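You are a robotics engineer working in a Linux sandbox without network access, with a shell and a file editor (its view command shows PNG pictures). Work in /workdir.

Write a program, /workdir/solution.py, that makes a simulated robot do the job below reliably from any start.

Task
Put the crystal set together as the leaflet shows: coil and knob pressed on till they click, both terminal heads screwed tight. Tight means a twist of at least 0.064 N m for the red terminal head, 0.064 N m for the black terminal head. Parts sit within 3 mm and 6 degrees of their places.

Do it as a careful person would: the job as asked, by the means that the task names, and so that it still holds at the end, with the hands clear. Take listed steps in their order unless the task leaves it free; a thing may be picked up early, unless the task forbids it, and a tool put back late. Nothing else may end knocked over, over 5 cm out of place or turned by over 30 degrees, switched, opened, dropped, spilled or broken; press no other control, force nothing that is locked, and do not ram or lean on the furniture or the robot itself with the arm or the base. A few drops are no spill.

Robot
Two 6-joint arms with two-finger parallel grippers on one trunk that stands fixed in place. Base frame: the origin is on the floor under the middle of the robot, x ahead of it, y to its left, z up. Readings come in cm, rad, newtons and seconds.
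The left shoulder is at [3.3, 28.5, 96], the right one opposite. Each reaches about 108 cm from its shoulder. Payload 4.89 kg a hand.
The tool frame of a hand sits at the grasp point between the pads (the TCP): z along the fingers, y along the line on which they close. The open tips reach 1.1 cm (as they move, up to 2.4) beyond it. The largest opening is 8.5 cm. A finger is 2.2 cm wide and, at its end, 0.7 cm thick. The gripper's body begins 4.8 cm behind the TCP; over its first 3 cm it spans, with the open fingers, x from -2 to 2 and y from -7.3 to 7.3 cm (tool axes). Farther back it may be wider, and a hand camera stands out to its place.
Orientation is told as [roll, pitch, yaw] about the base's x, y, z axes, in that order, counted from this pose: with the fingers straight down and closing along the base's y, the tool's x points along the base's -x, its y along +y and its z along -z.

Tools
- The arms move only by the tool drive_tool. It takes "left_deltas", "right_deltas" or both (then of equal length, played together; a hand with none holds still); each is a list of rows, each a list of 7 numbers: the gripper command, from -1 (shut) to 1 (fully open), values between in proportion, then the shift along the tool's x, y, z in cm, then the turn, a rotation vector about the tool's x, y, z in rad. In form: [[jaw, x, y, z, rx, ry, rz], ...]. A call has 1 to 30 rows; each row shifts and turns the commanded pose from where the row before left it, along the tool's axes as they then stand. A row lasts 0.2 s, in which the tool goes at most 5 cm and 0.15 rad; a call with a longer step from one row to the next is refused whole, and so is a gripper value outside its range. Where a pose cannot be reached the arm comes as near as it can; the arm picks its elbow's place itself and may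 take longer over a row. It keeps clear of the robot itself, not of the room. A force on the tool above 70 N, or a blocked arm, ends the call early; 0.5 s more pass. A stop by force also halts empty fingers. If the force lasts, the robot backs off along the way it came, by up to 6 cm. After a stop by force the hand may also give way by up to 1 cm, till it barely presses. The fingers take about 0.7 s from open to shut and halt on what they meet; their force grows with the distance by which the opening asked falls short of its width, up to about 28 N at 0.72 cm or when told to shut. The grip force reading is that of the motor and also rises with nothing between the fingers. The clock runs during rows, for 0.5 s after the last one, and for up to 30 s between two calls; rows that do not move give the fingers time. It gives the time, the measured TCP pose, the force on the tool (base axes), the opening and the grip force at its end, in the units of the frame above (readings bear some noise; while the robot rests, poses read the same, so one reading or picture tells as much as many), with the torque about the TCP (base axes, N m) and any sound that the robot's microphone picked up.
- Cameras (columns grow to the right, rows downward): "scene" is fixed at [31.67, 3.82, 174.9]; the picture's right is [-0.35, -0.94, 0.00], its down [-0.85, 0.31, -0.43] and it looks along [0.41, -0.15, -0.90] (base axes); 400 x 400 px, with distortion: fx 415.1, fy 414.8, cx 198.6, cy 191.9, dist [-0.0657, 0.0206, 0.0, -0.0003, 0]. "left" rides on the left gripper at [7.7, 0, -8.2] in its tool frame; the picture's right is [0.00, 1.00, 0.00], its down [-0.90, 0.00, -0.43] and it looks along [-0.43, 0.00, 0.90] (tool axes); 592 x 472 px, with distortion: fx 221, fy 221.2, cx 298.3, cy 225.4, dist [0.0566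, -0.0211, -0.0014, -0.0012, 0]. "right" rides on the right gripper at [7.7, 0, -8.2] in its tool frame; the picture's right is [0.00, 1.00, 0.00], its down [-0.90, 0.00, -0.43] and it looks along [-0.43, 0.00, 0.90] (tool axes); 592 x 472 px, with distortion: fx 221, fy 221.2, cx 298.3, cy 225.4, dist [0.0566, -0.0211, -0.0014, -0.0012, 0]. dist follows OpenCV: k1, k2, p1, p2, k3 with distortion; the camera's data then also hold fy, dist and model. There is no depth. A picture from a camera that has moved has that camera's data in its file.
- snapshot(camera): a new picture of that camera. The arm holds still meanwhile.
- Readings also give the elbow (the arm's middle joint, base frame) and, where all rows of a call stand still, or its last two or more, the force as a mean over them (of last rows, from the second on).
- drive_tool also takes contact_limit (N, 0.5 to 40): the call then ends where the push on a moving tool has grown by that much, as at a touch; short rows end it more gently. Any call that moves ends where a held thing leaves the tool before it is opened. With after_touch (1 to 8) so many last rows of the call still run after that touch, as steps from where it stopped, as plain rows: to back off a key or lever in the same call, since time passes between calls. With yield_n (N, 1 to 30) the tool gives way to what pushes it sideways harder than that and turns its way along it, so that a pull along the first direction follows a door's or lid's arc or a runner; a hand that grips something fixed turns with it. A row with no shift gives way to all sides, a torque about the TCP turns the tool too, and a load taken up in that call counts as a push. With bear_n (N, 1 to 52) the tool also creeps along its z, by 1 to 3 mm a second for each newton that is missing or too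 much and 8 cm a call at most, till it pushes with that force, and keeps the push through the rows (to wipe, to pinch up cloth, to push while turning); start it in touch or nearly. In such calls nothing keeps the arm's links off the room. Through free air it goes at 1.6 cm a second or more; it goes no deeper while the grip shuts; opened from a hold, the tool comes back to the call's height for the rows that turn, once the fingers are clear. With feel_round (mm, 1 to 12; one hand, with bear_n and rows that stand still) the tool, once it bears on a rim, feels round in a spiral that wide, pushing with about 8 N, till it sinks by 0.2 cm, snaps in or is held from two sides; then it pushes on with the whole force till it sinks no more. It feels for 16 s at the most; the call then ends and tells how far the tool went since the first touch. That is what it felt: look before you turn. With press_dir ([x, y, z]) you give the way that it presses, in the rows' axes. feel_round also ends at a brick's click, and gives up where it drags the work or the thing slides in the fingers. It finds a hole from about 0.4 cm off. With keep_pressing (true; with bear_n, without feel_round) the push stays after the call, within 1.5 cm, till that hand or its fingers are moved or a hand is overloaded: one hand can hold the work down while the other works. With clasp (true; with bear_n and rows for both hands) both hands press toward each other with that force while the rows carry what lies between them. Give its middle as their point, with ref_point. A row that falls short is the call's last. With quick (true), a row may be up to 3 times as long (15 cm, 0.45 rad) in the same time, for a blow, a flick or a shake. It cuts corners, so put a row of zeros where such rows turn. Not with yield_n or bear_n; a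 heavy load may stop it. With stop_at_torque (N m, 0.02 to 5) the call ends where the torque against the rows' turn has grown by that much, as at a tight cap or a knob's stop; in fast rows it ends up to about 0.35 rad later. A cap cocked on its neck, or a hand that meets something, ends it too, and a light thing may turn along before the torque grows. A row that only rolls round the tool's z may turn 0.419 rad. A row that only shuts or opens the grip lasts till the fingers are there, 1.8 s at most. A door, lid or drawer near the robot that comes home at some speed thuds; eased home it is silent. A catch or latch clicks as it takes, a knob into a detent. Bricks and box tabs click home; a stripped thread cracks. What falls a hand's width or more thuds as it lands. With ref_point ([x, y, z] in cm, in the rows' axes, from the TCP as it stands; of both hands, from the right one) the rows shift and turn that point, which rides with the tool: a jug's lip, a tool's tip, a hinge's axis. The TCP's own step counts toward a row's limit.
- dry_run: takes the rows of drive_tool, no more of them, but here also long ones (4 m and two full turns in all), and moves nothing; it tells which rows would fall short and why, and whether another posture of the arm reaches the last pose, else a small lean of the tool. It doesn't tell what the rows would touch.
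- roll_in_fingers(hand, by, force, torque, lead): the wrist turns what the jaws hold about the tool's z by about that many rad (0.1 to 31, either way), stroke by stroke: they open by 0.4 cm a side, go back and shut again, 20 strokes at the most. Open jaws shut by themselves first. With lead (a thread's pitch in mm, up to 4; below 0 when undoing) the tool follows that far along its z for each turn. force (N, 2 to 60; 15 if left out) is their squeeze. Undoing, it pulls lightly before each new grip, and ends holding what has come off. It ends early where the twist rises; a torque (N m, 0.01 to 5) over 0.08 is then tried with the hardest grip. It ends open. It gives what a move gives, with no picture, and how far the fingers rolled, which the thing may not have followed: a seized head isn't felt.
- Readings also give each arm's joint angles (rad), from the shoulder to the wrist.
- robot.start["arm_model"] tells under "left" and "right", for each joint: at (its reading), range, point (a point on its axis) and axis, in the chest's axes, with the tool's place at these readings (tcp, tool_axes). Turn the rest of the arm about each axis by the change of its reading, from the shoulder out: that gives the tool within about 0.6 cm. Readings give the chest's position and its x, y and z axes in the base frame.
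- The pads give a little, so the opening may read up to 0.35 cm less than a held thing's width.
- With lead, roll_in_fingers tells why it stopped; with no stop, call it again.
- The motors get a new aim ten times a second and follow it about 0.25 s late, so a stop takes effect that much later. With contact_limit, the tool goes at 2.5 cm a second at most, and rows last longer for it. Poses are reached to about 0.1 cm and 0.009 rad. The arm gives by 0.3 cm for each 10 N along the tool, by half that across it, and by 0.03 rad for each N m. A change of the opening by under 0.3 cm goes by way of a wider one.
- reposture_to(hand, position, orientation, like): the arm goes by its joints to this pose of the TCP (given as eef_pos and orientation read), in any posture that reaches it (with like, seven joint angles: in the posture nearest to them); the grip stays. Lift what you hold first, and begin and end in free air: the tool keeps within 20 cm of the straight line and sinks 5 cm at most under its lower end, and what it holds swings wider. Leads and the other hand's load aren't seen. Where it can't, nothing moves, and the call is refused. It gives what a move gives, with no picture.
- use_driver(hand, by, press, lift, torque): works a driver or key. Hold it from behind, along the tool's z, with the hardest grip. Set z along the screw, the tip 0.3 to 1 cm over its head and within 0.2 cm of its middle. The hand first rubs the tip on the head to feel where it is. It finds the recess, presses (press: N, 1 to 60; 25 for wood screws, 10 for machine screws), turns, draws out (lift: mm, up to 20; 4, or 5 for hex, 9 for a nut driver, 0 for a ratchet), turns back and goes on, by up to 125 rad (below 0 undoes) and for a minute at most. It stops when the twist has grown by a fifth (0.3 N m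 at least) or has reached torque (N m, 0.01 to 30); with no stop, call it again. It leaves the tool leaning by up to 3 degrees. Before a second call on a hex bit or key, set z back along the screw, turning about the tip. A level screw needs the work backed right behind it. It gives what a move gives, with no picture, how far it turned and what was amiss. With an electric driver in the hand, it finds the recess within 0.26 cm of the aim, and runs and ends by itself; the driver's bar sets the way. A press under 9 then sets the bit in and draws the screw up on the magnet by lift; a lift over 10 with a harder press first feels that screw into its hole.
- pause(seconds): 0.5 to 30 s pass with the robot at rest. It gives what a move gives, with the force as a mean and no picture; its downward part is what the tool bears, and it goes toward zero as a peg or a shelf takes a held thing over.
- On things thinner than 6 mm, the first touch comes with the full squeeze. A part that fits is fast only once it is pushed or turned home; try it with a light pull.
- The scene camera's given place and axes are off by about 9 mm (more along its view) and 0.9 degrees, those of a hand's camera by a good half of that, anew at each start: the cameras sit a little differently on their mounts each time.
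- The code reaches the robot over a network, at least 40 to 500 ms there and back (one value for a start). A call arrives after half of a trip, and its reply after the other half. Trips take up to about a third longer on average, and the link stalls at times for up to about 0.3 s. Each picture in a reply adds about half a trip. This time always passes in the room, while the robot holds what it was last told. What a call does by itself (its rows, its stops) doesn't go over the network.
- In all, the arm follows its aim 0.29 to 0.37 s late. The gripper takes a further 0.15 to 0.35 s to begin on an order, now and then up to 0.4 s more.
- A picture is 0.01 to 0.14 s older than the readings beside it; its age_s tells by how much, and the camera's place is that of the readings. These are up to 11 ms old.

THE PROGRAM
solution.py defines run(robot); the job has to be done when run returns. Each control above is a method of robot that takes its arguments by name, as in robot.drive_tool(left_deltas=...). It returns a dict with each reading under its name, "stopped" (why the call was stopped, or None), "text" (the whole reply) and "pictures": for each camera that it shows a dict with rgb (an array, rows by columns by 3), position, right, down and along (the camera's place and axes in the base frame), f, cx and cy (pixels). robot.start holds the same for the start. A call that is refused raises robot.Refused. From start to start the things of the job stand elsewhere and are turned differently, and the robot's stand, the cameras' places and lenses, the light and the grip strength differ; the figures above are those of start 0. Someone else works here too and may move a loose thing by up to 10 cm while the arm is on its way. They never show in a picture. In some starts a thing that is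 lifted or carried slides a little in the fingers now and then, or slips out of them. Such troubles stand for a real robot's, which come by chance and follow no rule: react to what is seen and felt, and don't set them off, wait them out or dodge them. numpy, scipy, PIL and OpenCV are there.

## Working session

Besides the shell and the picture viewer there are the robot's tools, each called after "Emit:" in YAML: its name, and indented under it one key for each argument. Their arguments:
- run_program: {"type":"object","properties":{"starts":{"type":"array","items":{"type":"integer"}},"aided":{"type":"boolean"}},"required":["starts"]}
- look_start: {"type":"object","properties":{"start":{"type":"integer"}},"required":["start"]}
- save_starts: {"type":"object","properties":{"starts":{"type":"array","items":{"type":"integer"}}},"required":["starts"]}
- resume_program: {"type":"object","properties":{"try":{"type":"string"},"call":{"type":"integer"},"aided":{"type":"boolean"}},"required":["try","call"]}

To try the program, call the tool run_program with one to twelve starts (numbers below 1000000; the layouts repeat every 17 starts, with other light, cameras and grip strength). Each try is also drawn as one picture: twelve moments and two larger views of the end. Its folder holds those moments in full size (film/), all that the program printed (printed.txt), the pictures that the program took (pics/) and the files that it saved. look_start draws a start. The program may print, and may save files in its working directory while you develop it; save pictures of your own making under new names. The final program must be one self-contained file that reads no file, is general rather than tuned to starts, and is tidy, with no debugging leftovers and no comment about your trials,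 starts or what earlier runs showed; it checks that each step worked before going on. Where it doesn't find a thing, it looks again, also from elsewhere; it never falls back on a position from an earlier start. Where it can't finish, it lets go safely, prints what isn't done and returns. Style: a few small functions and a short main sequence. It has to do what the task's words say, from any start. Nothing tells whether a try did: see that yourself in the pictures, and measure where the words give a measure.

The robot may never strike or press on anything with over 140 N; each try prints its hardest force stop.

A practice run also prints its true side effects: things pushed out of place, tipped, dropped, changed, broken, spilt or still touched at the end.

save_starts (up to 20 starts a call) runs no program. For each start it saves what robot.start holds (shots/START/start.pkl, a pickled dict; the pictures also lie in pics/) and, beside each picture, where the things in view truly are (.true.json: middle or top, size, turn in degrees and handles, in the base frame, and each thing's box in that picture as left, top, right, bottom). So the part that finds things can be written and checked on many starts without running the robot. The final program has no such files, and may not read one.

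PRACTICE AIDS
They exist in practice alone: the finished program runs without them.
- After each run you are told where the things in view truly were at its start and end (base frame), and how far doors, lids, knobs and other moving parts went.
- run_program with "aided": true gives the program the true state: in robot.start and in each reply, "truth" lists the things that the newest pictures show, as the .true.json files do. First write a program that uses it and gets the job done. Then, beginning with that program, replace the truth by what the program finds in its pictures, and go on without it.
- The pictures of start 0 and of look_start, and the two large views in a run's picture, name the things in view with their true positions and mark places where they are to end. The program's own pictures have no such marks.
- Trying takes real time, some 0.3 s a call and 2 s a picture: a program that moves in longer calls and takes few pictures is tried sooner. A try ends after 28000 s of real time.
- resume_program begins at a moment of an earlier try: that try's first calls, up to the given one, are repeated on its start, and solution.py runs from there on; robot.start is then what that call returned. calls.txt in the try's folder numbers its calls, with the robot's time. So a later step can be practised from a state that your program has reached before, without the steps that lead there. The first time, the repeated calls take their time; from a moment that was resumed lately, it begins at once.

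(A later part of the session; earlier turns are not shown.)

```bash
cd /workdir; ls; ls my; wc -l my/*.py; cat my/motion.py my/cam.py
```

```text
my
pics
runs
shots
solution.py
start0
ba0.py
ba1.py
cal.pkl
cal8.npy
cal8b.npy
cam.py
data.py
dev.py
e1.py
e2.py
e3.py
e4.py
e5.py
e6.py
e7.py
e8.py
edges.py
find.py
kit.py
leaf.png
lib0.py
m1.py
mont.py
motion.py
reach.py
room.py
scenes.png
truth.py
v.png
v2.png
vis0.py
   15 my/ba0.py
   57 my/ba1.py
   93 my/cam.py
   29 my/data.py
   15 my/dev.py
   18 my/e1.py
   26 my/e2.py
   32 my/e3.py
   39 my/e4.py
   17 my/e5.py
   94 my/e6.py
   69 my/e7.py
   42 my/e8.py
  117 my/edges.py
  144 my/find.py
   50 my/kit.py
   51 my/lib0.py
   24 my/m1.py
   16 my/mont.py
  199 my/motion.py
   32 my/reach.py
   76 my/room.py
    7 my/truth.py
   23 my/vis0.py
 1285 total
"""Puts the crystal set together in the leaflet's order. Lengths are in cm, angles in rad."""
import copy
import math
from collections import namedtuple
from dataclasses import dataclass
from functools import lru_cache
from itertools import product
from operator import itemgetter

import cv2
import numpy as np
from scipy import ndimage
from scipy.spatial.transform import Rotation

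UP = np.array([0.0, 0.0, 1.0])
FINGERS_DOWN = np.diag([-1.0, 1.0, -1.0])


class Trouble(Exception):
    """A step did not work out."""


# ---------------------------------------------------------------- poses

def turn(axis, angle):
    """Rotation matrix about the x, y or z axis."""
    c, s = math.cos(angle), math.sin(angle)
    return np.array({"x": [[1, 0, 0], [0, c, -s], [0, s, c]], "y": [[c, 0, s], [0, 1, 0], [-s, 0, c]],
                     "z": [[c, -s, 0], [s, c, 0], [0, 0, 1]]}[axis], float)


def spin(vector):
    return Rotation.from_rotvec(vector).as_matrix()


def unit(v):
    return v / np.maximum(np.linalg.norm(v, axis=-1, keepdims=True), 1e-9)


def wrap(angle):
    return (angle + np.pi) % (2 * np.pi) - np.pi


def tool_axes(yaw, lean=0.0, roll=0.0):
    """Tool orientation; a positive lean points the fingers along the yaw and lowers the camera."""
    return turn("z", yaw) @ turn("y", -lean) @ turn("x", roll) @ FINGERS_DOWN


def tool_angles(R):
    """Yaw, lean and roll of a tool orientation."""
    M = R @ FINGERS_DOWN
    return np.array([math.atan2(M[1, 0], M[0, 0]), math.asin(np.clip(M[2, 0], -1, 1)), math.atan2(M[2, 1], M[2, 2])])


class Pose:
    """A rigid frame: origin p and axes R (columns)."""

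    def __init__(self, p, R=np.eye(3)):
        self.p, self.R = np.array(p, float), R

    def __matmul__(self, other):
        return Pose(self.p + self.R @ other.p, self.R @ other.R)

    def inverse(self):
        return Pose(-self.R.T @ self.p, self.R.T)

    def apply(self, points):
        return np.asarray(points, float) @ self.R.T + self.p

    def shifted(self, by):
        return Pose(self.p + by, self.R)

    def turned(self, angle):
        """The pose turned about its own z axis."""
        return Pose(self.p, self.R @ turn("z", angle))

    def step_to(self, other):
        """Shift and rotation vector to another pose, in this pose's axes."""
        return np.r_[self.R.T @ (other.p - self.p), Rotation.from_matrix(self.R.T @ other.R).as_rotvec()]

    def stepped(self, step):
        return self @ Pose(step[:3], spin(step[3:]))

    @property
    def tilt(self):
        return math.acos(np.clip(self.R[2, 2], -1, 1))

    @property
    def yaw(self):
        return math.atan2(self.R[1, 0], self.R[0, 0])


# ---------------------------------------------------------------- the arms

SHOULDER = {"left": np.array([6.0, 42.0, 96.0]), "right": np.array([6.0, -42.0, 96.0])}
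ARM_OFFSET = {"left": 13.4, "right": -13.4}
TOOL_LENGTH, WRIST_LINK, LONGEST_ARM, SHORTEST_ARM, WRIST_RANGE = 24.2, 10.0, 81.0, 24.0, 2.9
FULL_GAP = 8.5


Posture = namedtuple("Posture", "length wrist_angle sideways housings")


def posture(side, tool):
    """How the arm stands for a tool pose: stretch, angle of the last joint, sideways lean and the wrist's housings."""
    x, y, z = tool.R.T
    wrist = tool.p - TOOL_LENGTH * z - SHOULDER[side]
    heading = math.atan2(wrist[1], wrist[0]) + math.asin(ARM_OFFSET[side] / max(math.hypot(*wrist[:2]), 14.0))
    normal = np.array([-math.sin(heading), math.cos(heading), 0.0])
    link = np.array([-z[2] * normal[1], z[2] * normal[0], z[0] * normal[1] - z[1] * normal[0]])
    link /= math.sqrt(link @ link) + 1e-9
    arm = wrist + ARM_OFFSET[side] * normal - WRIST_LINK * link
    housings = SHOULDER[side] + np.array([wrist, wrist - WRIST_LINK * link, arm])
    return Posture(math.sqrt(arm @ arm), math.atan2(-link @ y, -link @ x), abs(z @ normal), housings)


def reaches(side, tool):
    arm = posture(side, tool)
    return SHORTEST_ARM < arm.length < LONGEST_ARM and abs(arm.wrist_angle) < WRIST_RANGE and arm.sideways < 0.85


def within_reach(side, tool):
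    """The same pose, drawn toward the shoulder as far as the arm's length asks."""
    inward = unit((SHOULDER[side] - tool.p) * [1, 1, 0])
    for _ in range(4):
        excess = posture(side, tool).length - LONGEST_ARM
        if excess < 0.1:
            break
        tool = tool.shifted(inward * excess)
    return tool


def line(start, end, step=4.5):
    """Evenly spaced poses that lead straight from start to end."""
    move = start.step_to(end)
    count = max(1, math.ceil(np.linalg.norm(move[:3]) / step), math.ceil(np.linalg.norm(move[3:]) / 0.14))
    return [start.stepped(move * (i + 1) / count) for i in range(count)]


def sweep(side, start, end, step=4.0):
    """Like line, but the wrist turns the way round that its joint allows and all stays within reach."""
    first = tool_angles(start.R)
    change = tool_angles(end.R) - first
    wrist_turn = posture(side, end).wrist_angle - posture(side, start).wrist_angle
    change[0] = wrist_turn + wrap(change[0] - wrist_turn)
    count = max(1, math.ceil(np.linalg.norm(end.p - start.p) / step), math.ceil(np.linalg.norm(change) / 0.13))
    shares = np.arange(1, count + 1) / count
    poses = [within_reach(side, Pose(start.p + (end.p - start.p) * s, tool_axes(*(first + change * s)))) for s in shares]
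    return [pose for a, b in zip([start] + poses, poses) for pose in line(a, b, step + 0.5)]


class Arm:
    """One arm with its gripper. It keeps track of the commanded pose, from which all rows count."""

    def __init__(self, robot, side):
        self.robot, self.side, self.reply = robot, side, robot.start
        self.aim, self.gap_asked, self.agreeing = self.tool, FULL_GAP, 1

    def read(self, name):
        return self.reply[f"{self.side}_{name}"]

    @property
    def tool(self):
        roll, pitch, yaw = self.read("orientation")
        return Pose(self.read("eef_pos"), tool_axes(yaw, -pitch, roll))

    @property
    def gap(self):
        return self.read("finger_gap")

    def drive(self, poses, gap=None, touching=False, **options):
        """Plays one row for each pose. Returns whether the robot stopped early."""
        self.gap_asked = self.gap_asked if gap is None else gap
        jaw = float(np.clip(2 * self.gap_asked / FULL_GAP - 1, -1, 1))
        steps = [a.step_to(b) for a, b in zip([self.aim] + poses, poses)]
        rows = [[jaw] + [round(float(v), 5) + 0.0 for v in step] for step in steps]
        for first in range(0, len(rows), 30):
            self.reply = self.robot.drive_tool(**{f"{self.side}_deltas": rows[first:first + 30]}, **options)
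            if self.reply["stopped"]:
                break
        self.aim = poses[-1]
        if self.reply["stopped"] or "bear_n" in options:
            self.aim, self.agreeing = self.tool, 0
        elif not touching:
            miss = self.aim.step_to(self.tool)
            self.agreeing = 1 if np.linalg.norm(miss[:3]) > 0.15 else min(self.agreeing + 1, 3)
            self.aim = self.tool if np.linalg.norm(miss[3:]) > 0.015 else self.aim.stepped(miss * [1, 1, 1, 0, 0, 0] / self.agreeing)
        return bool(self.reply["stopped"])

    def go(self, goal, step=4.5, still=0, **options):
        return self.drive(line(self.aim, goal, step) + [goal] * still, **options)

    def set_gap(self, gap):
        self.drive([self.aim], gap=gap, touching=True)

    @property
    def clicks(self):
        heard = " ".join(row for row in self.reply["text"].splitlines() if row.startswith("heard"))
        return heard.count("snap") + heard.count("click")


# ---------------------------------------------------------------- pictures

HAND_CAMERA = Pose([7.7, 0.0, -8.2], turn("y", -0.444) @ turn("z", np.pi / 2))


def tip_length(gap):
    """How far the finger tips reach beyond the TCP."""
    return math.sqrt(5.7 ** 2 - (gap / 2 - 0.6) ** 2) - 3.27


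class View:
    """A picture with its camera. All views of a camera share one correction of how it is mounted."""

    def __init__(self, picture, mount, gap=None):
        self.image = cv2.GaussianBlur(picture["rgb"].astype(np.float32), (0, 0), 0.5)
        axes = np.array([picture["right"], picture["down"], picture["along"]]).T
        self.given = Pose(picture["position"], Rotation.from_matrix(axes).as_matrix())
        self.focus = np.array([picture["f"], picture.get("fy", picture["f"])])
        self.middle = np.array([picture["cx"], picture["cy"]])
        self.distortion = picture.get("dist", np.zeros(5))
        self.mount, self.gap = mount, gap

    @property
    def camera(self):
        return self.given.stepped(self.mount)

    @property
    def tool(self):
        return self.given @ HAND_CAMERA.inverse()

    def in_tool_frame(self):
        view = copy.copy(self)
        view.given = HAND_CAMERA
        return view

    def project(self, points):
        """Pixels of points in the base frame; those far outside the view get pixels outside the picture."""
        q = self.camera.inverse().apply(points)
        x, y = np.moveaxis(np.clip(q[..., :2] / np.maximum(q[..., 2:], 1e-3), -1.5, 1.5), -1, 0)
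        k1, k2, p1, p2, k3 = self.distortion
        r2 = x * x + y * y
        gain = np.where(q[..., 2] > 0, 1 + r2 * (k1 + r2 * (k2 + r2 * k3)), 1e3)
        bent = [x * gain + 2 * p1 * x * y + p2 * (r2 + 2 * x * x), y * gain + p1 * (r2 + 2 * y * y) + 2 * p2 * x * y]
        return np.stack(bent, -1) * self.focus + self.middle

    def shows(self, pixels):
        """Which pixels lie in the picture and not on the hand's own fingers."""
        column, row = pixels[..., 0], pixels[..., 1]
        height, width = self.image.shape[:2]
        inside = (column > 2) & (column < width - 3) & (row > 2) & (row < height - 3)
        if self.gap is None:
            return inside
        tip, half = tip_length(self.gap), self.gap / 2
        corners = [[1.1, -half, tip], [1.1, half, tip], [-1.1, -half, tip], [-1.1, half, tip]]
        near_left, near_right, far_left, far_right = self.project(self.tool.apply(corners))
        between = (column > far_left[0] + 3) & (column < far_right[0] - 3) & (row < 390)
        return inside & (between | (row < min(near_left[1], near_right[1]) - 4))

    def colours(self, pixels):
        flat = pixels.reshape(-1, pixels.shape[-2], 2).astype(np.float32)
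        return cv2.remap(self.image, flat, None, cv2.INTER_LINEAR).reshape(*pixels.shape[:-1], 3)


def grid(xs, ys, z):
    x, y = np.meshgrid(xs, ys)
    return np.stack([x, y, np.full_like(x, z, float)], -1)


def hsv(colours):
    """Hue in degrees, saturation and value from 0 to 1."""
    flat = (np.asarray(colours, np.float32) / 255).reshape(1, -1, 3)
    return np.moveaxis(cv2.cvtColor(flat, cv2.COLOR_RGB2HSV).reshape(np.shape(colours)), -1, 0)


def tint(hue_from, hue_to, saturations=(0, 1), values=(0, 1)):
    """A test for colours within these ranges of hue, saturation and value."""
    def test(colours):
        hue, saturation, value = hsv(colours)
        return (((hue - hue_from) % 360 <= hue_to - hue_from) & (saturation >= saturations[0])
                & (saturation <= saturations[1]) & (value >= values[0]) & (value <= values[1]))
    return test


def mean_over(views, points, measure):
    """The mean of measure(colours) at each point, over the views that show it."""
    total, count = 0.0, 0.0
    for view in views:
        pixels = view.project(points)
        seen = view.shows(pixels)
        total, count = total + seen * measure(view.colours(pixels)), count + seen
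    return total / np.maximum(count, 1)
```

```bash
cd /workdir; cat my/edges.py my/kit.py
```

```text
# ---------------------------------------------------------------- fitting shapes to pictures

def ring(radius, z, x=0.0, y=0.0):
    """Points on a level circle, each followed by the circle's direction there."""
    angle = np.linspace(0, 2 * np.pi, int(np.clip(radius * 24, 10, 48)), endpoint=False)
    c, s = np.cos(angle), np.sin(angle)
    return np.c_[x + radius * c, y + radius * s, z + 0 * c, -s, c, 0 * c]


def segment(start, end):
    start, end = np.array(start, float), np.array(end, float)
    count = int(np.clip(np.linalg.norm(end - start) * 4, 1, 24))
    shares = 0.04 + 0.92 * (np.arange(count)[:, None] + 0.5) / count
    return np.c_[start + shares * (end - start), np.tile(unit(end - start), (count, 1))]


def rectangle(half_x, half_y, z, x=0.0, y=0.0):
    corners = [(x + i * half_x, y + j * half_y, z) for i, j in ((-1, -1), (1, -1), (1, 1), (-1, 1))]
    return np.vstack([segment(a, b) for a, b in zip(corners, corners[1:] + corners[:1])])


class Shape:
    """A solid of revolution, given as (radius, height) corners of its side, and further edges on it."""

    def __init__(self, side=(), marks=(), glass=False, frame=Pose([0, 0, 0])):
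        self.side, self.glass, self.frame = np.reshape(side, (-1, 2)), glass, frame
        rims = [ring(radius, z) for radius, z in self.side if radius > 0.2]
        self.sharp = np.vstack(rims + list(marks))

    def hides(self, points, eye):
        """Which points have the solid between them and the eye."""
        if self.glass or not len(self.side):
            return np.zeros(len(points), bool)
        points, eye = self.frame.inverse().apply(points), self.frame.inverse().apply(eye)
        rays = points[:, None] + unit(eye - points)[:, None] * np.geomspace(0.12, 12, 28)[:, None]
        radius = np.interp(rays[..., 2], self.side[:, 1], self.side[:, 0], left=0, right=0)
        return (np.hypot(rays[..., 0], rays[..., 1]) < radius - 0.004).any(1)

    def edges(self, eye):
        """The edges and outlines that show from the eye."""
        edges = [self.sharp]
        x, y, _ = self.frame.inverse().apply(eye)
        for (r0, z0), (r1, z1) in zip(self.side, self.side[1:]):
            if r0 == r1 and 0.2 < r0 < 0.5 * math.hypot(x, y):
                for angle in math.atan2(y, x) + np.array([-1, 1]) * math.acos(r0 / math.hypot(x, y)):
                    spot = r0 * math.cos(angle), r0 * math.sin(angle)
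                    edges.append(segment((*spot, z0), (*spot, z1)))
        edges = np.vstack(edges)
        points, directions = self.frame.apply(edges[:, :3]), edges[:, 3:] @ self.frame.R.T
        seen = ~self.hides(points, eye)
        return points[seen], directions[seen]


def match_edges(view, shape, pose, window, cover=()):
    """Looks across each visible edge of the shape for the likeliest edge in the picture, up to window pixels away."""
    eye = view.camera.p
    points, directions = shape.edges(pose.inverse().apply(eye))
    points, directions = pose.apply(points), directions @ pose.R.T
    seen = view.shows(view.project(points))
    for other, place in cover:
        seen &= ~other.hides(place.inverse().apply(points), place.inverse().apply(eye))
    points, directions = points[seen], directions[seen]
    if not len(points):
        return points, points, np.zeros(0), np.zeros(0)
    pixels, ahead, *nudged = view.project(points + 0.01 * np.array([0 * points, directions, *(0 * points + np.eye(3)[:, None])]))
    along = unit(ahead - pixels)
    across = along[:, ::-1] * [1, -1]
    steps = np.arange(-window - 1, window + 1.01, 0.5)
    samples = pixels[:, None] + steps[:, None] * across[:, None]
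    before, after = view.colours(samples - 0.6 * along[:, None]), view.colours(samples + 0.6 * along[:, None])
    profile = np.log(before + after + 60)
    slope = np.linalg.norm(profile[:, 2:] - profile[:, :-2], axis=2)
    sideways = np.linalg.norm(np.log((after + 30) / (before + 30)), axis=2)[:, 2:-2] / 1.2
    left, here, right = slope[:, :-2], slope[:, 1:-1], slope[:, 2:]
    strengths = (here - sideways).clip(0) * (here >= left) * (here >= right)
    offsets = steps[2:-2] + 0.25 * (left - right) / np.minimum(left - 2 * here + right, -1e-6)
    best = np.arange(len(points)), np.argmax(np.sqrt(strengths) * np.exp(-(steps[2:-2] / window) ** 2), 1)
    gradients = 100 * ((np.array(nudged) - pixels) * across).sum(2).T
    return points, gradients, offsets[best].clip(-window, window), strengths[best]


def fit(shape, pose, views, freedom, windows, cover=(), mount_freedom=0.0):
    """Moves the pose until the shape's edges lie on those in the views.

    freedom tells how far it may be expected to shift along and turn about x, y and z of the base frame,
    mount_freedom the same for the mount of the one camera that took the views.
    """
    scale = np.r_[freedom, mount_freedom * np.array([1, 1, 1, 0.02, 0.02, 0.02])]
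    moved = np.zeros(12)
    for window in windows:
        rows, misses, weights = [], [], []
        for view in views:
            points, gradients, offsets, strengths = match_edges(view, shape, pose, window, cover)
            camera = view.camera
            rows.append(np.c_[gradients, np.cross(points - pose.p, gradients),
                              -gradients @ view.given.R, -np.cross(points - camera.p, gradients) @ camera.R] * scale)
            misses.append(offsets)
            weights.append(strengths ** 2 / (strengths ** 2 + 0.04 ** 2))
        rows, misses, weights = np.vstack(rows), np.concatenate(misses), np.concatenate(weights)
        step = np.zeros(12)
        for _ in range(4):
            trust = weights / (1 + ((misses - rows @ step) / (0.25 * window)) ** 2) / window ** 2
            step = np.linalg.solve(rows.T * trust @ rows + np.eye(12), rows.T @ (trust * misses) - moved)
        moved += step
        step *= scale
        pose = Pose(pose.p + step[:3], spin(step[3:6]) @ pose.R)
        views[0].mount += step[6:]
    return pose


def support(shape, pose, views, cover=()):
    """How well the views bear out the shape's edges, from 0 to 1."""
    _, _, offsets, strengths = map(np.concatenate, zip(*(match_edges(view, shape, pose, 1.5, cover) for view in views)))
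    borne = strengths ** 2 / (strengths ** 2 + 0.03 ** 2) * np.exp(-(offsets / 0.9) ** 2)
    return borne.sum() / max(len(borne), 25)


# ---------------------------------------------------------------- the kit

TABLE_Z, BOARD_Z, PANEL_Z = 74.0, 75.1, 79.6
BOARD_HALF, BASE_HALF = np.array([28.0, 16.5]), np.array([9.5, 6.8])
SEAT, RED_POST, BLACK_POST, SHAFT, SOCKET = (-5.2, 1.8), (-6.8, -4.4), (6.8, -4.4), (0.8, -2.8), (3.78, 3.8)
BOARD = Shape(marks=[rectangle(*BOARD_HALF, BOARD_Z)])
BASE = Shape(marks=[
    rectangle(*BASE_HALF, 79.15), rectangle(8.9, 6.2, PANEL_Z), rectangle(1.77, 0.98, 81.4, *SOCKET),
    ring(1.9, 79.9, *SEAT), ring(1.14, 80.6, *SEAT), ring(0.82, 80.6, *SEAT),
    ring(1.1, 80.0, *RED_POST), ring(1.1, 80.0, *BLACK_POST), ring(0.62, 80.27, *SHAFT),
    ring(0.23, 81.4, SOCKET[0] - 0.95, SOCKET[1]), ring(0.23, 81.4, SOCKET[0] + 0.95, SOCKET[1])])


@dataclass(eq=False)
class Part:
    """A loose part. Its frame has its origin at the foot and z pointing to the top."""
    name: str
    shape: Shape
    height: float
    rim: tuple              # radius and height of the circle by which it is sought
    colour: object          # test for its colour inside that circle
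    width: float            # between the fingers
    hold_from: float        # the fingers stay this far above its foot
    home: tuple             # its foot's place on the base when it is put on
    entry: float            # its foot's height where it first meets its seat
    click_force: float = 0  # the push that makes it click
    holder_z: float = 0     # its foot's height in its holder, if it cannot stand


HEAD_SHAPE = Shape([(0.92, 0), (0.92, 1.42), (0.72, 1.63)], [ring(0.3, 0)])
RED_HEAD = Part("red terminal head", HEAD_SHAPE, 1.6, (0.9, 1.4), tint(-20, 18, (0.25, 1)),
                1.87, 0.2, (*RED_POST, 80.9), 81.5)
BLACK_HEAD = Part("black terminal head", HEAD_SHAPE, 1.6, (0.9, 1.4), tint(0, 360, (0, 0.4), (0, 0.45)),
                  1.87, 0.2, (*BLACK_POST, 80.9), 81.5)
KNOB = Part("knob", Shape([(2.6, 0), (2.6, 0.15), (1.5, 0.47), (1.5, 1.9)]), 2.0, (2.6, 0.15),
            tint(25, 80, (0.03, 0.6), (0.3, 1)), 3.0, 0.65, (*SHAFT, 80.3), 81.3, click_force=14)
CUP = Part("crystal cup", Shape([(0.68, 0), (0.68, 2.0), (0.39, 2.05), (0.1, 2.35)]), 2.35, (0.68, 2.0),
           tint(0, 360, (0, 0.35)), 1.4, 1.1, (*SEAT, 79.7), 80.6)
TUBE = Part("glass tube", Shape([(1.55, 0), (1.55, 4.03)], [ring(1.3, 4.03)], glass=True), 4.0, (1.55, 4.03),
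            tint(20, 230, (0, 0.7), (0.15, 1)), 3.09, 1.5, (*SEAT, 79.9), 80.6)
CAP = Part("whisker cap", Shape([(0.05, 0), (0.05, 1.1), (1.2, 1.1), (1.2, 1.8), (1.6, 1.8), (1.6, 2.55), (0.65, 2.7),
                                 (0.65, 4.15)]), 4.2, (1.6, 2.5),
           tint(20, 60, (0.4, 1)), 1.3, 2.85, (*SEAT, 82.1), 82.8, holder_z=75.9)
COIL_RING = Pose([0, 0, 5.82], turn("x", np.pi / 2))
COIL = Part("coil", Shape([(2.98, -0.68), (2.98, 0.68)], [ring(1.68, -0.68), ring(1.68, 0.68)], frame=COIL_RING), 8.8,
            (4.5, 6.0), tint(85, 140, (0.35, 1)), 1.37, 4.6, (*SOCKET, 79.9), 81.4, click_force=22, holder_z=75.4)
HEADS = (RED_HEAD, BLACK_HEAD)
LEAFLET_ORDER = (RED_HEAD, BLACK_HEAD, KNOB, CUP, TUBE, CAP, COIL)
```

```bash
cd /workdir; cat my/find.py my/room.py; cat my/e8.py
```

```text
# ---------------------------------------------------------------- finding things

SLIDING = np.array([1.0, 1.0, 0.0, 0.0, 0.0, 0.1])
LOOSE = np.array([0.5, 0.5, 0.3, 0.3, 0.3, 0.3])
CELL = 0.15


def best_overlay(evidence, points, template, yaws):
    """The most evidence that a template (a function of its own x and y) gathers, and its frame there."""
    reach = np.arange(-35, 36) * np.linalg.norm(points[0, 1] - points[0, 0])
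    options = []
    for yaw in yaws:
        local = grid(reach, reach, 0) @ turn("z", yaw)
        kernel = template(local[..., 0], local[..., 1]).astype(np.float32)
        match = cv2.filter2D(evidence.astype(np.float32), -1, kernel, borderType=cv2.BORDER_CONSTANT)
        options.append((match.max(), Pose(points.reshape(-1, 3)[match.argmax()] * [1, 1, 0], turn("z", yaw))))
    return max(options, key=itemgetter(0))


def find_board(views):
    """The teal board's frame, with y pointing away from the robot; None if too little of it shows."""
    points = grid(np.arange(10.0, 130.0), np.arange(-90.0, 90.0), BOARD_Z)
    teal = mean_over(views, points, tint(135, 192, (0.25, 1), (0.12, 1))) > 0.25
    area, board = best_overlay(teal, points, lambda x, y: (abs(x) < BOARD_HALF[0]) & (abs(y) < BOARD_HALF[1]),
                               np.arange(0, np.pi, 0.035))
    if area < 0.45 * 4 * BOARD_HALF.prod():
        return None
    return board if board.R[:, 1] @ board.p > 0 else board.turned(np.pi)


def base_template(x, y):
    """Where the base shows wood, brass or red (above 0), and where not."""
    rim = np.maximum(abs(x) - BASE_HALF[0], abs(y) - BASE_HALF[1]) + 0.2
    spots = (np.hypot(x - SEAT[0], y - SEAT[1]) < 2) | (np.hypot(x - RED_POST[0], y - RED_POST[1]) < 1.3)
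    return np.where((abs(rim) < 0.6) | spots, 1.0, -0.3 * (rim < 2))


def find_base(views, board):
    """A rough frame for the base; None if it does not show."""
    points = grid(np.arange(-42, 42, 0.4), np.arange(-42, 42, 0.4), PANEL_Z) + board.p
    warm = (beyond(board, BOARD_HALF, points) < 4) * mean_over(views, points, tint(-20, 60, (0.4, 1), (0.15, 1)))
    score, base = best_overlay(warm, points, base_template, np.arange(0, 2 * np.pi, 0.06))
    return base if score > 40 else None


def beyond(frame, half, points):
    """How far points lie outside a rectangle, seen from above."""
    return (abs(frame.inverse().apply(points)[..., :2]) - half).max(-1)


def roundness(picture, radius):
    """For each cell of a picture from above: how much of a circle round it is an edge."""
    picture = np.log(picture + 30)
    dx, dy = (cv2.Sobel(picture, cv2.CV_32F, *order) / 8 for order in ((1, 0), (0, 1)))
    xx, xy, yy = (dx * dx).sum(2), (dx * dy).sum(2), (dy * dy).sum(2)
    total = 0.0
    for angle in np.arange(8) * np.pi / 8:
        energy = ((xx - yy) * math.cos(2 * angle) + 2 * xy * math.sin(2 * angle)).clip(0)
        edge = cv2.dilate(energy / (energy + 0.04 ** 2), np.ones((2, 2)))
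        shift = np.round(radius / CELL * np.array([math.sin(angle), math.cos(angle)])).astype(int)
        total = total + np.roll(edge, shift, (0, 1)) + np.roll(edge, -shift, (0, 1))
    return total / 16


def likely_spots(part, views, board, base):
    """The places on and round the board that look most like the part, best first, each with its likeness."""
    points = board.apply(grid(np.arange(-33, 33, CELL), np.arange(-25, 21, CELL), 0))
    on_base, on_board = beyond(base, BASE_HALF, points) < 0, beyond(board, BOARD_HALF, points) < 0
    radius, height = part.rim

    def likeness(picture):
        share = cv2.blur(part.colour(picture).astype(np.float32), (int(1.4 * radius / CELL),) * 2)
        return share if part is COIL else share * roundness(picture, radius)

    floors = ((part.holder_z or BOARD_Z, on_board & ~on_base), (TABLE_Z, ~on_board & ~on_base), (PANEL_Z, 0.5 * on_base))
    heat = sum(region * mean_over(views, points + UP * (floor + height), likeness) for floor, region in floors)
    heat = cv2.GaussianBlur(heat, (0, 0), 1)
    peaks = np.flatnonzero(heat == ndimage.maximum_filter(heat, 15))
    peaks = peaks[np.argsort(-heat.flat[peaks])][:12]
    return list(zip(points.reshape(-1, 3)[peaks], heat.flat[peaks]))


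def body(part):
    """Points on the outside of a part, in its own frame."""
    return np.vstack([part.shape.frame.apply(part.shape.sharp[:, :3]), [0, 0, 0]])


def middle(part, pose):
    return pose.apply([0, 0, part.shape.frame.p[2] or part.height / 2])


def resting(part, spot, floor, R=np.eye(3)):
    """The part with these axes, its middle over the spot and its lowest point on the floor."""
    pose = Pose([0, 0, 0], R)
    return Pose([*(spot - middle(part, pose))[:2], floor - pose.apply(body(part))[:, 2].min()], R)


def colour_share(part, pose, views):
    frame, (radius, height) = pose @ part.shape.frame, (2.3, 0.0) if part is COIL else part.rim
    return mean_over(views, frame.apply(ring(radius if part is COIL else 0.7 * radius, 0.9 * height)[:, :3]), part.colour).mean()


def shows_bore(pose, views):
    """Whether the upper face of a standing terminal head has the dark bore in its middle."""
    brightness = [mean_over(views, pose.apply(ring(radius, 1.6)[:, :3]), lambda colours: colours.max(-1)).mean()
                  for radius in (0.1, 0.55)]
    return brightness[0] < 0.72 * brightness[1]


def best_fit(part, guesses, views, freedom, cover):
    """Fits each guessed pose; the best of them with its score."""
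    def scored(pose, windows):
        pose = fit(part.shape, pose, views, freedom, windows, cover)
        return support(part.shape, pose, views, cover), pose

    rough = sorted((scored(pose, (7, 5, 3)) for pose in guesses), key=itemgetter(0))
    return max((scored(pose, (3, 2, 2, 1.5, 1.5)) for _, pose in rough[-5:]), key=itemgetter(0))


def standing_pose(part, spot, floors, views, cover=()):
    """Score and pose of the part if it stands upright, or upside down, near the spot."""
    yaws = np.arange(0, np.pi, 0.3) if part is COIL else [0.0]
    guesses = [resting(part, spot, floor, turn("z", yaw)) for floor in floors for yaw in yaws]
    score, pose = best_fit(part, guesses, views, SLIDING, cover)
    if part in HEADS and shows_bore(pose, views):
        return best_fit(part, [resting(part, pose.p, pose.p[2], turn("x", np.pi))], views, SLIDING, cover)
    return score, pose


def fallen_pose(part, spot, floors, views, cover=()):
    """Score and pose of the part if it leans or lies near the spot."""
    guesses = [resting(part, spot, floor, turn("z", yaw) @ turn("x", tilt)) for floor in floors
               for tilt in (0.3, 0.75, 1.2, np.pi / 2) for yaw in np.arange(12) * np.pi / 6]
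    score, pose = best_fit(part, guesses, views, LOOSE, cover)
    if part is not COIL:
        pose = Pose(pose.p, turn("z", math.atan2(pose.R[0, 2], -pose.R[1, 2])) @ turn("x", pose.tilt))
    return score, pose


def nearest_views(views, point, count=4):
    """The views that show the point, or else those nearest to it."""
    return sorted(views, key=lambda view: (not view.shows(view.project(point)), np.linalg.norm(view.camera.p - point)))[:count]


# ---------------------------------------------------------------- keeping clear

def block(frame, x, y, half_x, half_y, top, radius=0.0):
    """An upright box with rounded corners that reaches down to the floor."""
    return [*frame.apply([x, y, 0])[:2], frame.yaw, half_x, half_y, top, radius]


def surroundings(board):
    """Table and board, and room left for whatever stands behind the board and at its ends."""
    blocks = [block(board, 0, 0, 90, 90, TABLE_Z), block(board, 0, 0, *BOARD_HALF, BOARD_Z)]
    blocks += [block(board, 0, y + 30, 90, 30, top) for y, top in ((18.5, 80), (22, 87), (26, 94), (30, 101))]
    return blocks + [block(board, x, 10, 30, 33, top) for x, top in ((-59.7, 79.5), (-66, 90), (59.2, 79))]


def distances(points, blocks):
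    """Distance of each point (rows) from each block (columns)."""
    x, y, yaw, half_x, half_y, top, radius = np.transpose(blocks)
    dx, dy, dz = points[:, :1] - x, points[:, 1:2] - y, points[:, 2:] - top
    u = abs(dx * np.cos(yaw) + dy * np.sin(yaw)) - half_x
    v = abs(dy * np.cos(yaw) - dx * np.sin(yaw)) - half_y
    beside = np.hypot(u.clip(0), v.clip(0)) + np.maximum(u, v).clip(None, 0) - radius
    return np.hypot(beside.clip(0), dz.clip(0)) + np.maximum(beside, dz).clip(None, 0)


@lru_cache
def hand_shape(gap):
    """Points on the gripper and its camera in tool axes, each with the room that it must keep."""
    tip, half = tip_length(gap), gap / 2
    points = [(x, half + y, tip - z, 0.05) for x in (-1.1, 0, 1.1) for y, z in ((0, 0), (0.7, 0), (1.35, 0.7), (0, 2), (1.35, 2))]
    points += [(x, y, z, 0.4) for x in (-1.4, 1.4) for y, z in ((half + 1.4, tip - 3.8), (half + 3.3, tip - 4.2))]
    points += [(x, y, z, 0.5) for x in (-2, 2) for y, z in ((0, -4.8), (3, -4.8), (7.4, -6.5), (7.4, -9))]
    points += [(x, y, z, 0.8) for y in (0, 2) for x, z in ((6.7, -8.9), (8.6, -8.1), (10.2, -10.8), (-3.2, -8), (-5.6, -8))]
    points += [(0, 0, z, 4.7) for z in (-12, -16, -20)]
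    points = np.array(points)
    return np.vstack([points, points * [1, -1, 1, 1]])


def clearances(side, tool, gap, blocks, load=()):
    """The room that hand, wrist and load (points in tool axes) have to spare at each block."""
    shape = hand_shape(gap)
    points = np.vstack([tool.apply(np.vstack([shape[:, :3], *load])), posture(side, tool).housings])
    margins = np.r_[shape[:, 3], np.zeros(len(load)), 7, 7, 7]
    return (distances(points, blocks) - margins[:, None]).min(0)


def crowding(side, tool, gap, blocks):
    """A cost that grows as the hand comes near things; infinite where it would touch or cannot reach."""
    if not reaches(side, tool):
        return np.inf
    room = clearances(side, tool, gap, blocks)
    return np.inf if room.min() < 0 else np.exp(-room / 0.5).sum()


def route(side, start, goal, gap, blocks, load=()):
    """Poses that lead up, across and down, no higher than needed."""
    for level in np.arange(min(start.p[2], goal.p[2]), 112, 1.5):
        ends = [within_reach(side, pose.shifted(UP * max(level - pose.p[2], 0))) for pose in (start, goal)]
        across = sweep(side, *ends, step=1.5)
        if all(clearances(side, pose, gap, blocks, load).min() > 1.5 for pose in [ends[0]] + across):
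            break
    legs = zip([start] + ends, ends + [goal])
    return [pose for a, b in legs if np.abs(a.step_to(b)).max() > 1e-4 for pose in sweep(side, a, b)] + [goal]


def viewpoint(side, target, yaw, distance, blocks):
    """A tool pose from which the hand's camera sees the target, from near that yaw and distance."""
    options = []
    for turned, lean in product(np.arange(-3, 3.1, 0.3), np.arange(-0.45, 0.65, 0.15)):
        R = tool_axes(yaw + turned, lean)
        wanted = Pose(target - R @ (HAND_CAMERA.p + distance * unit(np.array([-0.3, 0, 1]))), R)
        tool = within_reach(side, wanted)
        if abs(posture(side, tool).wrist_angle) < WRIST_RANGE and clearances(side, tool, FULL_GAP, blocks).min() > 1.5:
            options.append((abs(turned) + 1.5 * abs(lean) + 0.2 * np.linalg.norm(tool.p - wanted.p), tool))
    return min(options, key=lambda option: option[0])[1] if options else None

import pickle
def run(robot):
    arms={s:Arm(robot,s) for s in('left','right')}
    V=[View(p,np.zeros(6),None if c=='scene' else 8.5) for c,p in robot.start['pictures'].items()]
    board=find_board(V); log=[]; T={t['name']:t for t in robot.start['truth']}
    def blocks():
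        B=surroundings(board)+[block(board,0,0,28,16,81.5),block(board,17.5,5,4,2,84.5)]
        return B
    def shot(c,tag):
        r=robot.snapshot(camera=c); p=dict(r['pictures'][c]); p['png']=cv2.imencode('.png',p.pop('rgb'))[1].tobytes()
        T.update({t['name']:t for t in r['truth']})
        log.append(dict(cam=c,tag=tag,pic=p,truth=dict(T),t=arms[c].reply['time_s'] if c in arms else 0))
    def move(a,goal):
        st=a.drive(route(a.side,a.aim,goal,8.5,blocks()))
        e=goal.step_to(a.tool)
        pass
        assert not st and np.abs(e[:3]).max()<2
    def look(a,target,yaw,d,tag):
        g=viewpoint(a.side,np.array(target,float),yaw,d,blocks())
        if g is None: print('no view',tag); return
        move(a,g); shot(a.side,tag)
    park=lambda a: move(a,Pose([35,52 if a.side=='left' else -52,112],tool_axes(0)))
    L,R=arms['left'],arms['right']
    park(L); park(R); shot('scene','scene')
    names=['red terminal head','black terminal head','cream skirted knob','crystal cup','glass tube','whisker cap','green ring coil']
    for a in (R,L):
        if a is R:
            for x,y,t in[(18,-11,0.),(0,-11,0),(-18,-11,0),(-18,8,-.8),(0,8,0),(18,8,.8)]:
                look(a,board.apply([x,y,75.1]),board.yaw+np.pi/2+t,26,'survey')
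        c=np.array(T['crystal set']['centre']); c[2]=79.6
        h=math.atan2(*(c-SHOULDER[a.side])[1::-1])
        for t in(-1.3,0,1.3): look(a,c,h+t,22,'base')
        for n in names:
            c=np.array(T[n]['centre'])
            if min(SHOULDER,key=lambda s:np.linalg.norm((c-SHOULDER[s])[:2])+(6 if s=='left' else 0))!=a.side: continue
            for t in(-.2,1.3):
                c=np.array(T[n]['centre']); h=math.atan2(*(c-SHOULDER[a.side])[1::-1])
                look(a,c,h+t,19,n)
        park(a)
    pickle.dump(dict(log=log,board=(board.p,board.R)),open('data.pkl','wb'))
    print(a.reply['time_s']); print(' '*1500)
```

```bash
cd /workdir; cat my/data.py my/dev.py my/truth.py my/mont.py; nproc; free -g
```

```text
import pickle,glob,re,sys,time
import numpy as np, cv2
def dirs():
    D={}
    for f in sorted(glob.glob('/workdir/runs/01[2-4]_start*/data.pkl')): D[int(re.search(r'start(\d+)',f).group(1))]=f
    return D
def load(i,View):
    d=pickle.load(open(dirs()[i],'rb')); mounts={c:np.zeros(6) for c in('left','right','scene')}
    for e in d['log']:
        p=dict(e['pic']); p['rgb']=cv2.imdecode(np.frombuffer(p.pop('png'),np.uint8),1)
        e['view']=View(p,mounts[e['cam']],None if e['cam']=='scene' else 8.5); e['rgb']=p['rgb']
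    d['mounts']=mounts; d['truth']=d['log'][-1]['truth']
    return d
def save(ims,cols,out='/workdir/my/v.png'):
    h,w=ims[0].shape[:2]; W=np.zeros((h*((len(ims)+cols-1)//cols),w*cols,3),np.uint8)
    for i,im in enumerate(ims): W[h*(i//cols):h*(i//cols+1),w*(i%cols):w*(i%cols+1)]=np.clip(im,0,255)
    cv2.imwrite(out,W[...,::-1])
def loadc(i,View,Pose):
    d=load(i,View); C=pickle.load(open('/workdir/my/cal.pkl','rb'))[i]
    for c in('left','right'): d['mounts'][c][:]=C['mounts'][c]
    d['base']={c:Pose(*b) for c,b in C['base'].items()}; d['board']=Pose(*C['board'])
    d['V']=lambda c,*tags:[e['view'] for e in d['log'] if c in(e['cam'],None) and e['tag'] in tags]
    return d
def overlay(v,pts,centre,s,size=400):
    u=v.project(np.array(centre,float)); k=size/s
    M=np.array([[k,0,size/2-k*u[0]],[0,k,size/2-k*u[1]]])
    im=cv2.warpAffine(v.image,M,(size,size),flags=cv2.INTER_CUBIC)
    for p in (v.project(pts) if len(pts) else []): cv2.circle(im,tuple(int(round(a)) for a in M@[*p,1]),1,(255,0,255),-1)
    return im

import pickle
def show(a,tag):
    r=a.reply; h=a.side
    t=[l[:110] for l in r['text'].split('\n') if not l.startswith(('left_','left j','right_','right j','chest','time_s')) ]
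    print(tag,r['time_s'],*[f'{v:.2f}' for v in r[h+'_eef_pos']],'F',*r[h+'_force'],'T',*r[h+'_wrist_torque'],'gap',r[h+'_finger_gap'],r[h+'_grasp_force'],*t, r.get('heard',''))
def snap(robot,c,name):
    r=robot.snapshot(camera=c); pickle.dump(dict(r),open(name+'.pkl','wb')); return r
def tru(robot,n,quiet=False):
    for cam in ['scene','right','left']:
        T={t['name']:t for t in robot.snapshot(camera=cam)['truth']}
        if n in T: break
    t=T.get(n)
    if not quiet: print('  truth',t and (n,t['centre'],t['yaw'],t['tilt'],t['foot_top_z']))
    return t
import json,pickle
def truth(i):
    T={}
    for c in ['scene','left','right']:
        for t in json.load(open(f'/workdir/shots/{i}/pics/000_{c}.true.json'))['things']:
            T[t['name']]=t
    return T
import pickle,sys,numpy as np
from PIL import Image, ImageDraw
def load(f):
    d=pickle.load(open(f,'rb')); return list(d['pictures'].values())[0]
def mont(files,out,cols=3,crop=None,scale=1):
    ims=[]
    for f in files:
        im=Image.fromarray(load(f)['rgb']) if f.endswith('pkl') else Image.open(f).convert('RGB')
        if crop: im=im.crop(crop)
        if scale!=1: im=im.resize((int(im.width*scale),int(im.height*scale)),Image.BICUBIC)
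        ImageDraw.Draw(im).text((3,3),f.split('/')[-1],fill=(255,255,0))
        ims.append(im)
    w,h=ims[0].size
    W=Image.new('RGB',(w*cols,h*((len(ims)+cols-1)//cols)))
    for i,im in enumerate(ims): W.paste(im,(w*(i%cols),h*(i//cols)))
    W.save(out)
2
               total        used        free      shared  buff/cache   available
Mem:               3           0           3           0           0           3
Swap:              0           0           0
```

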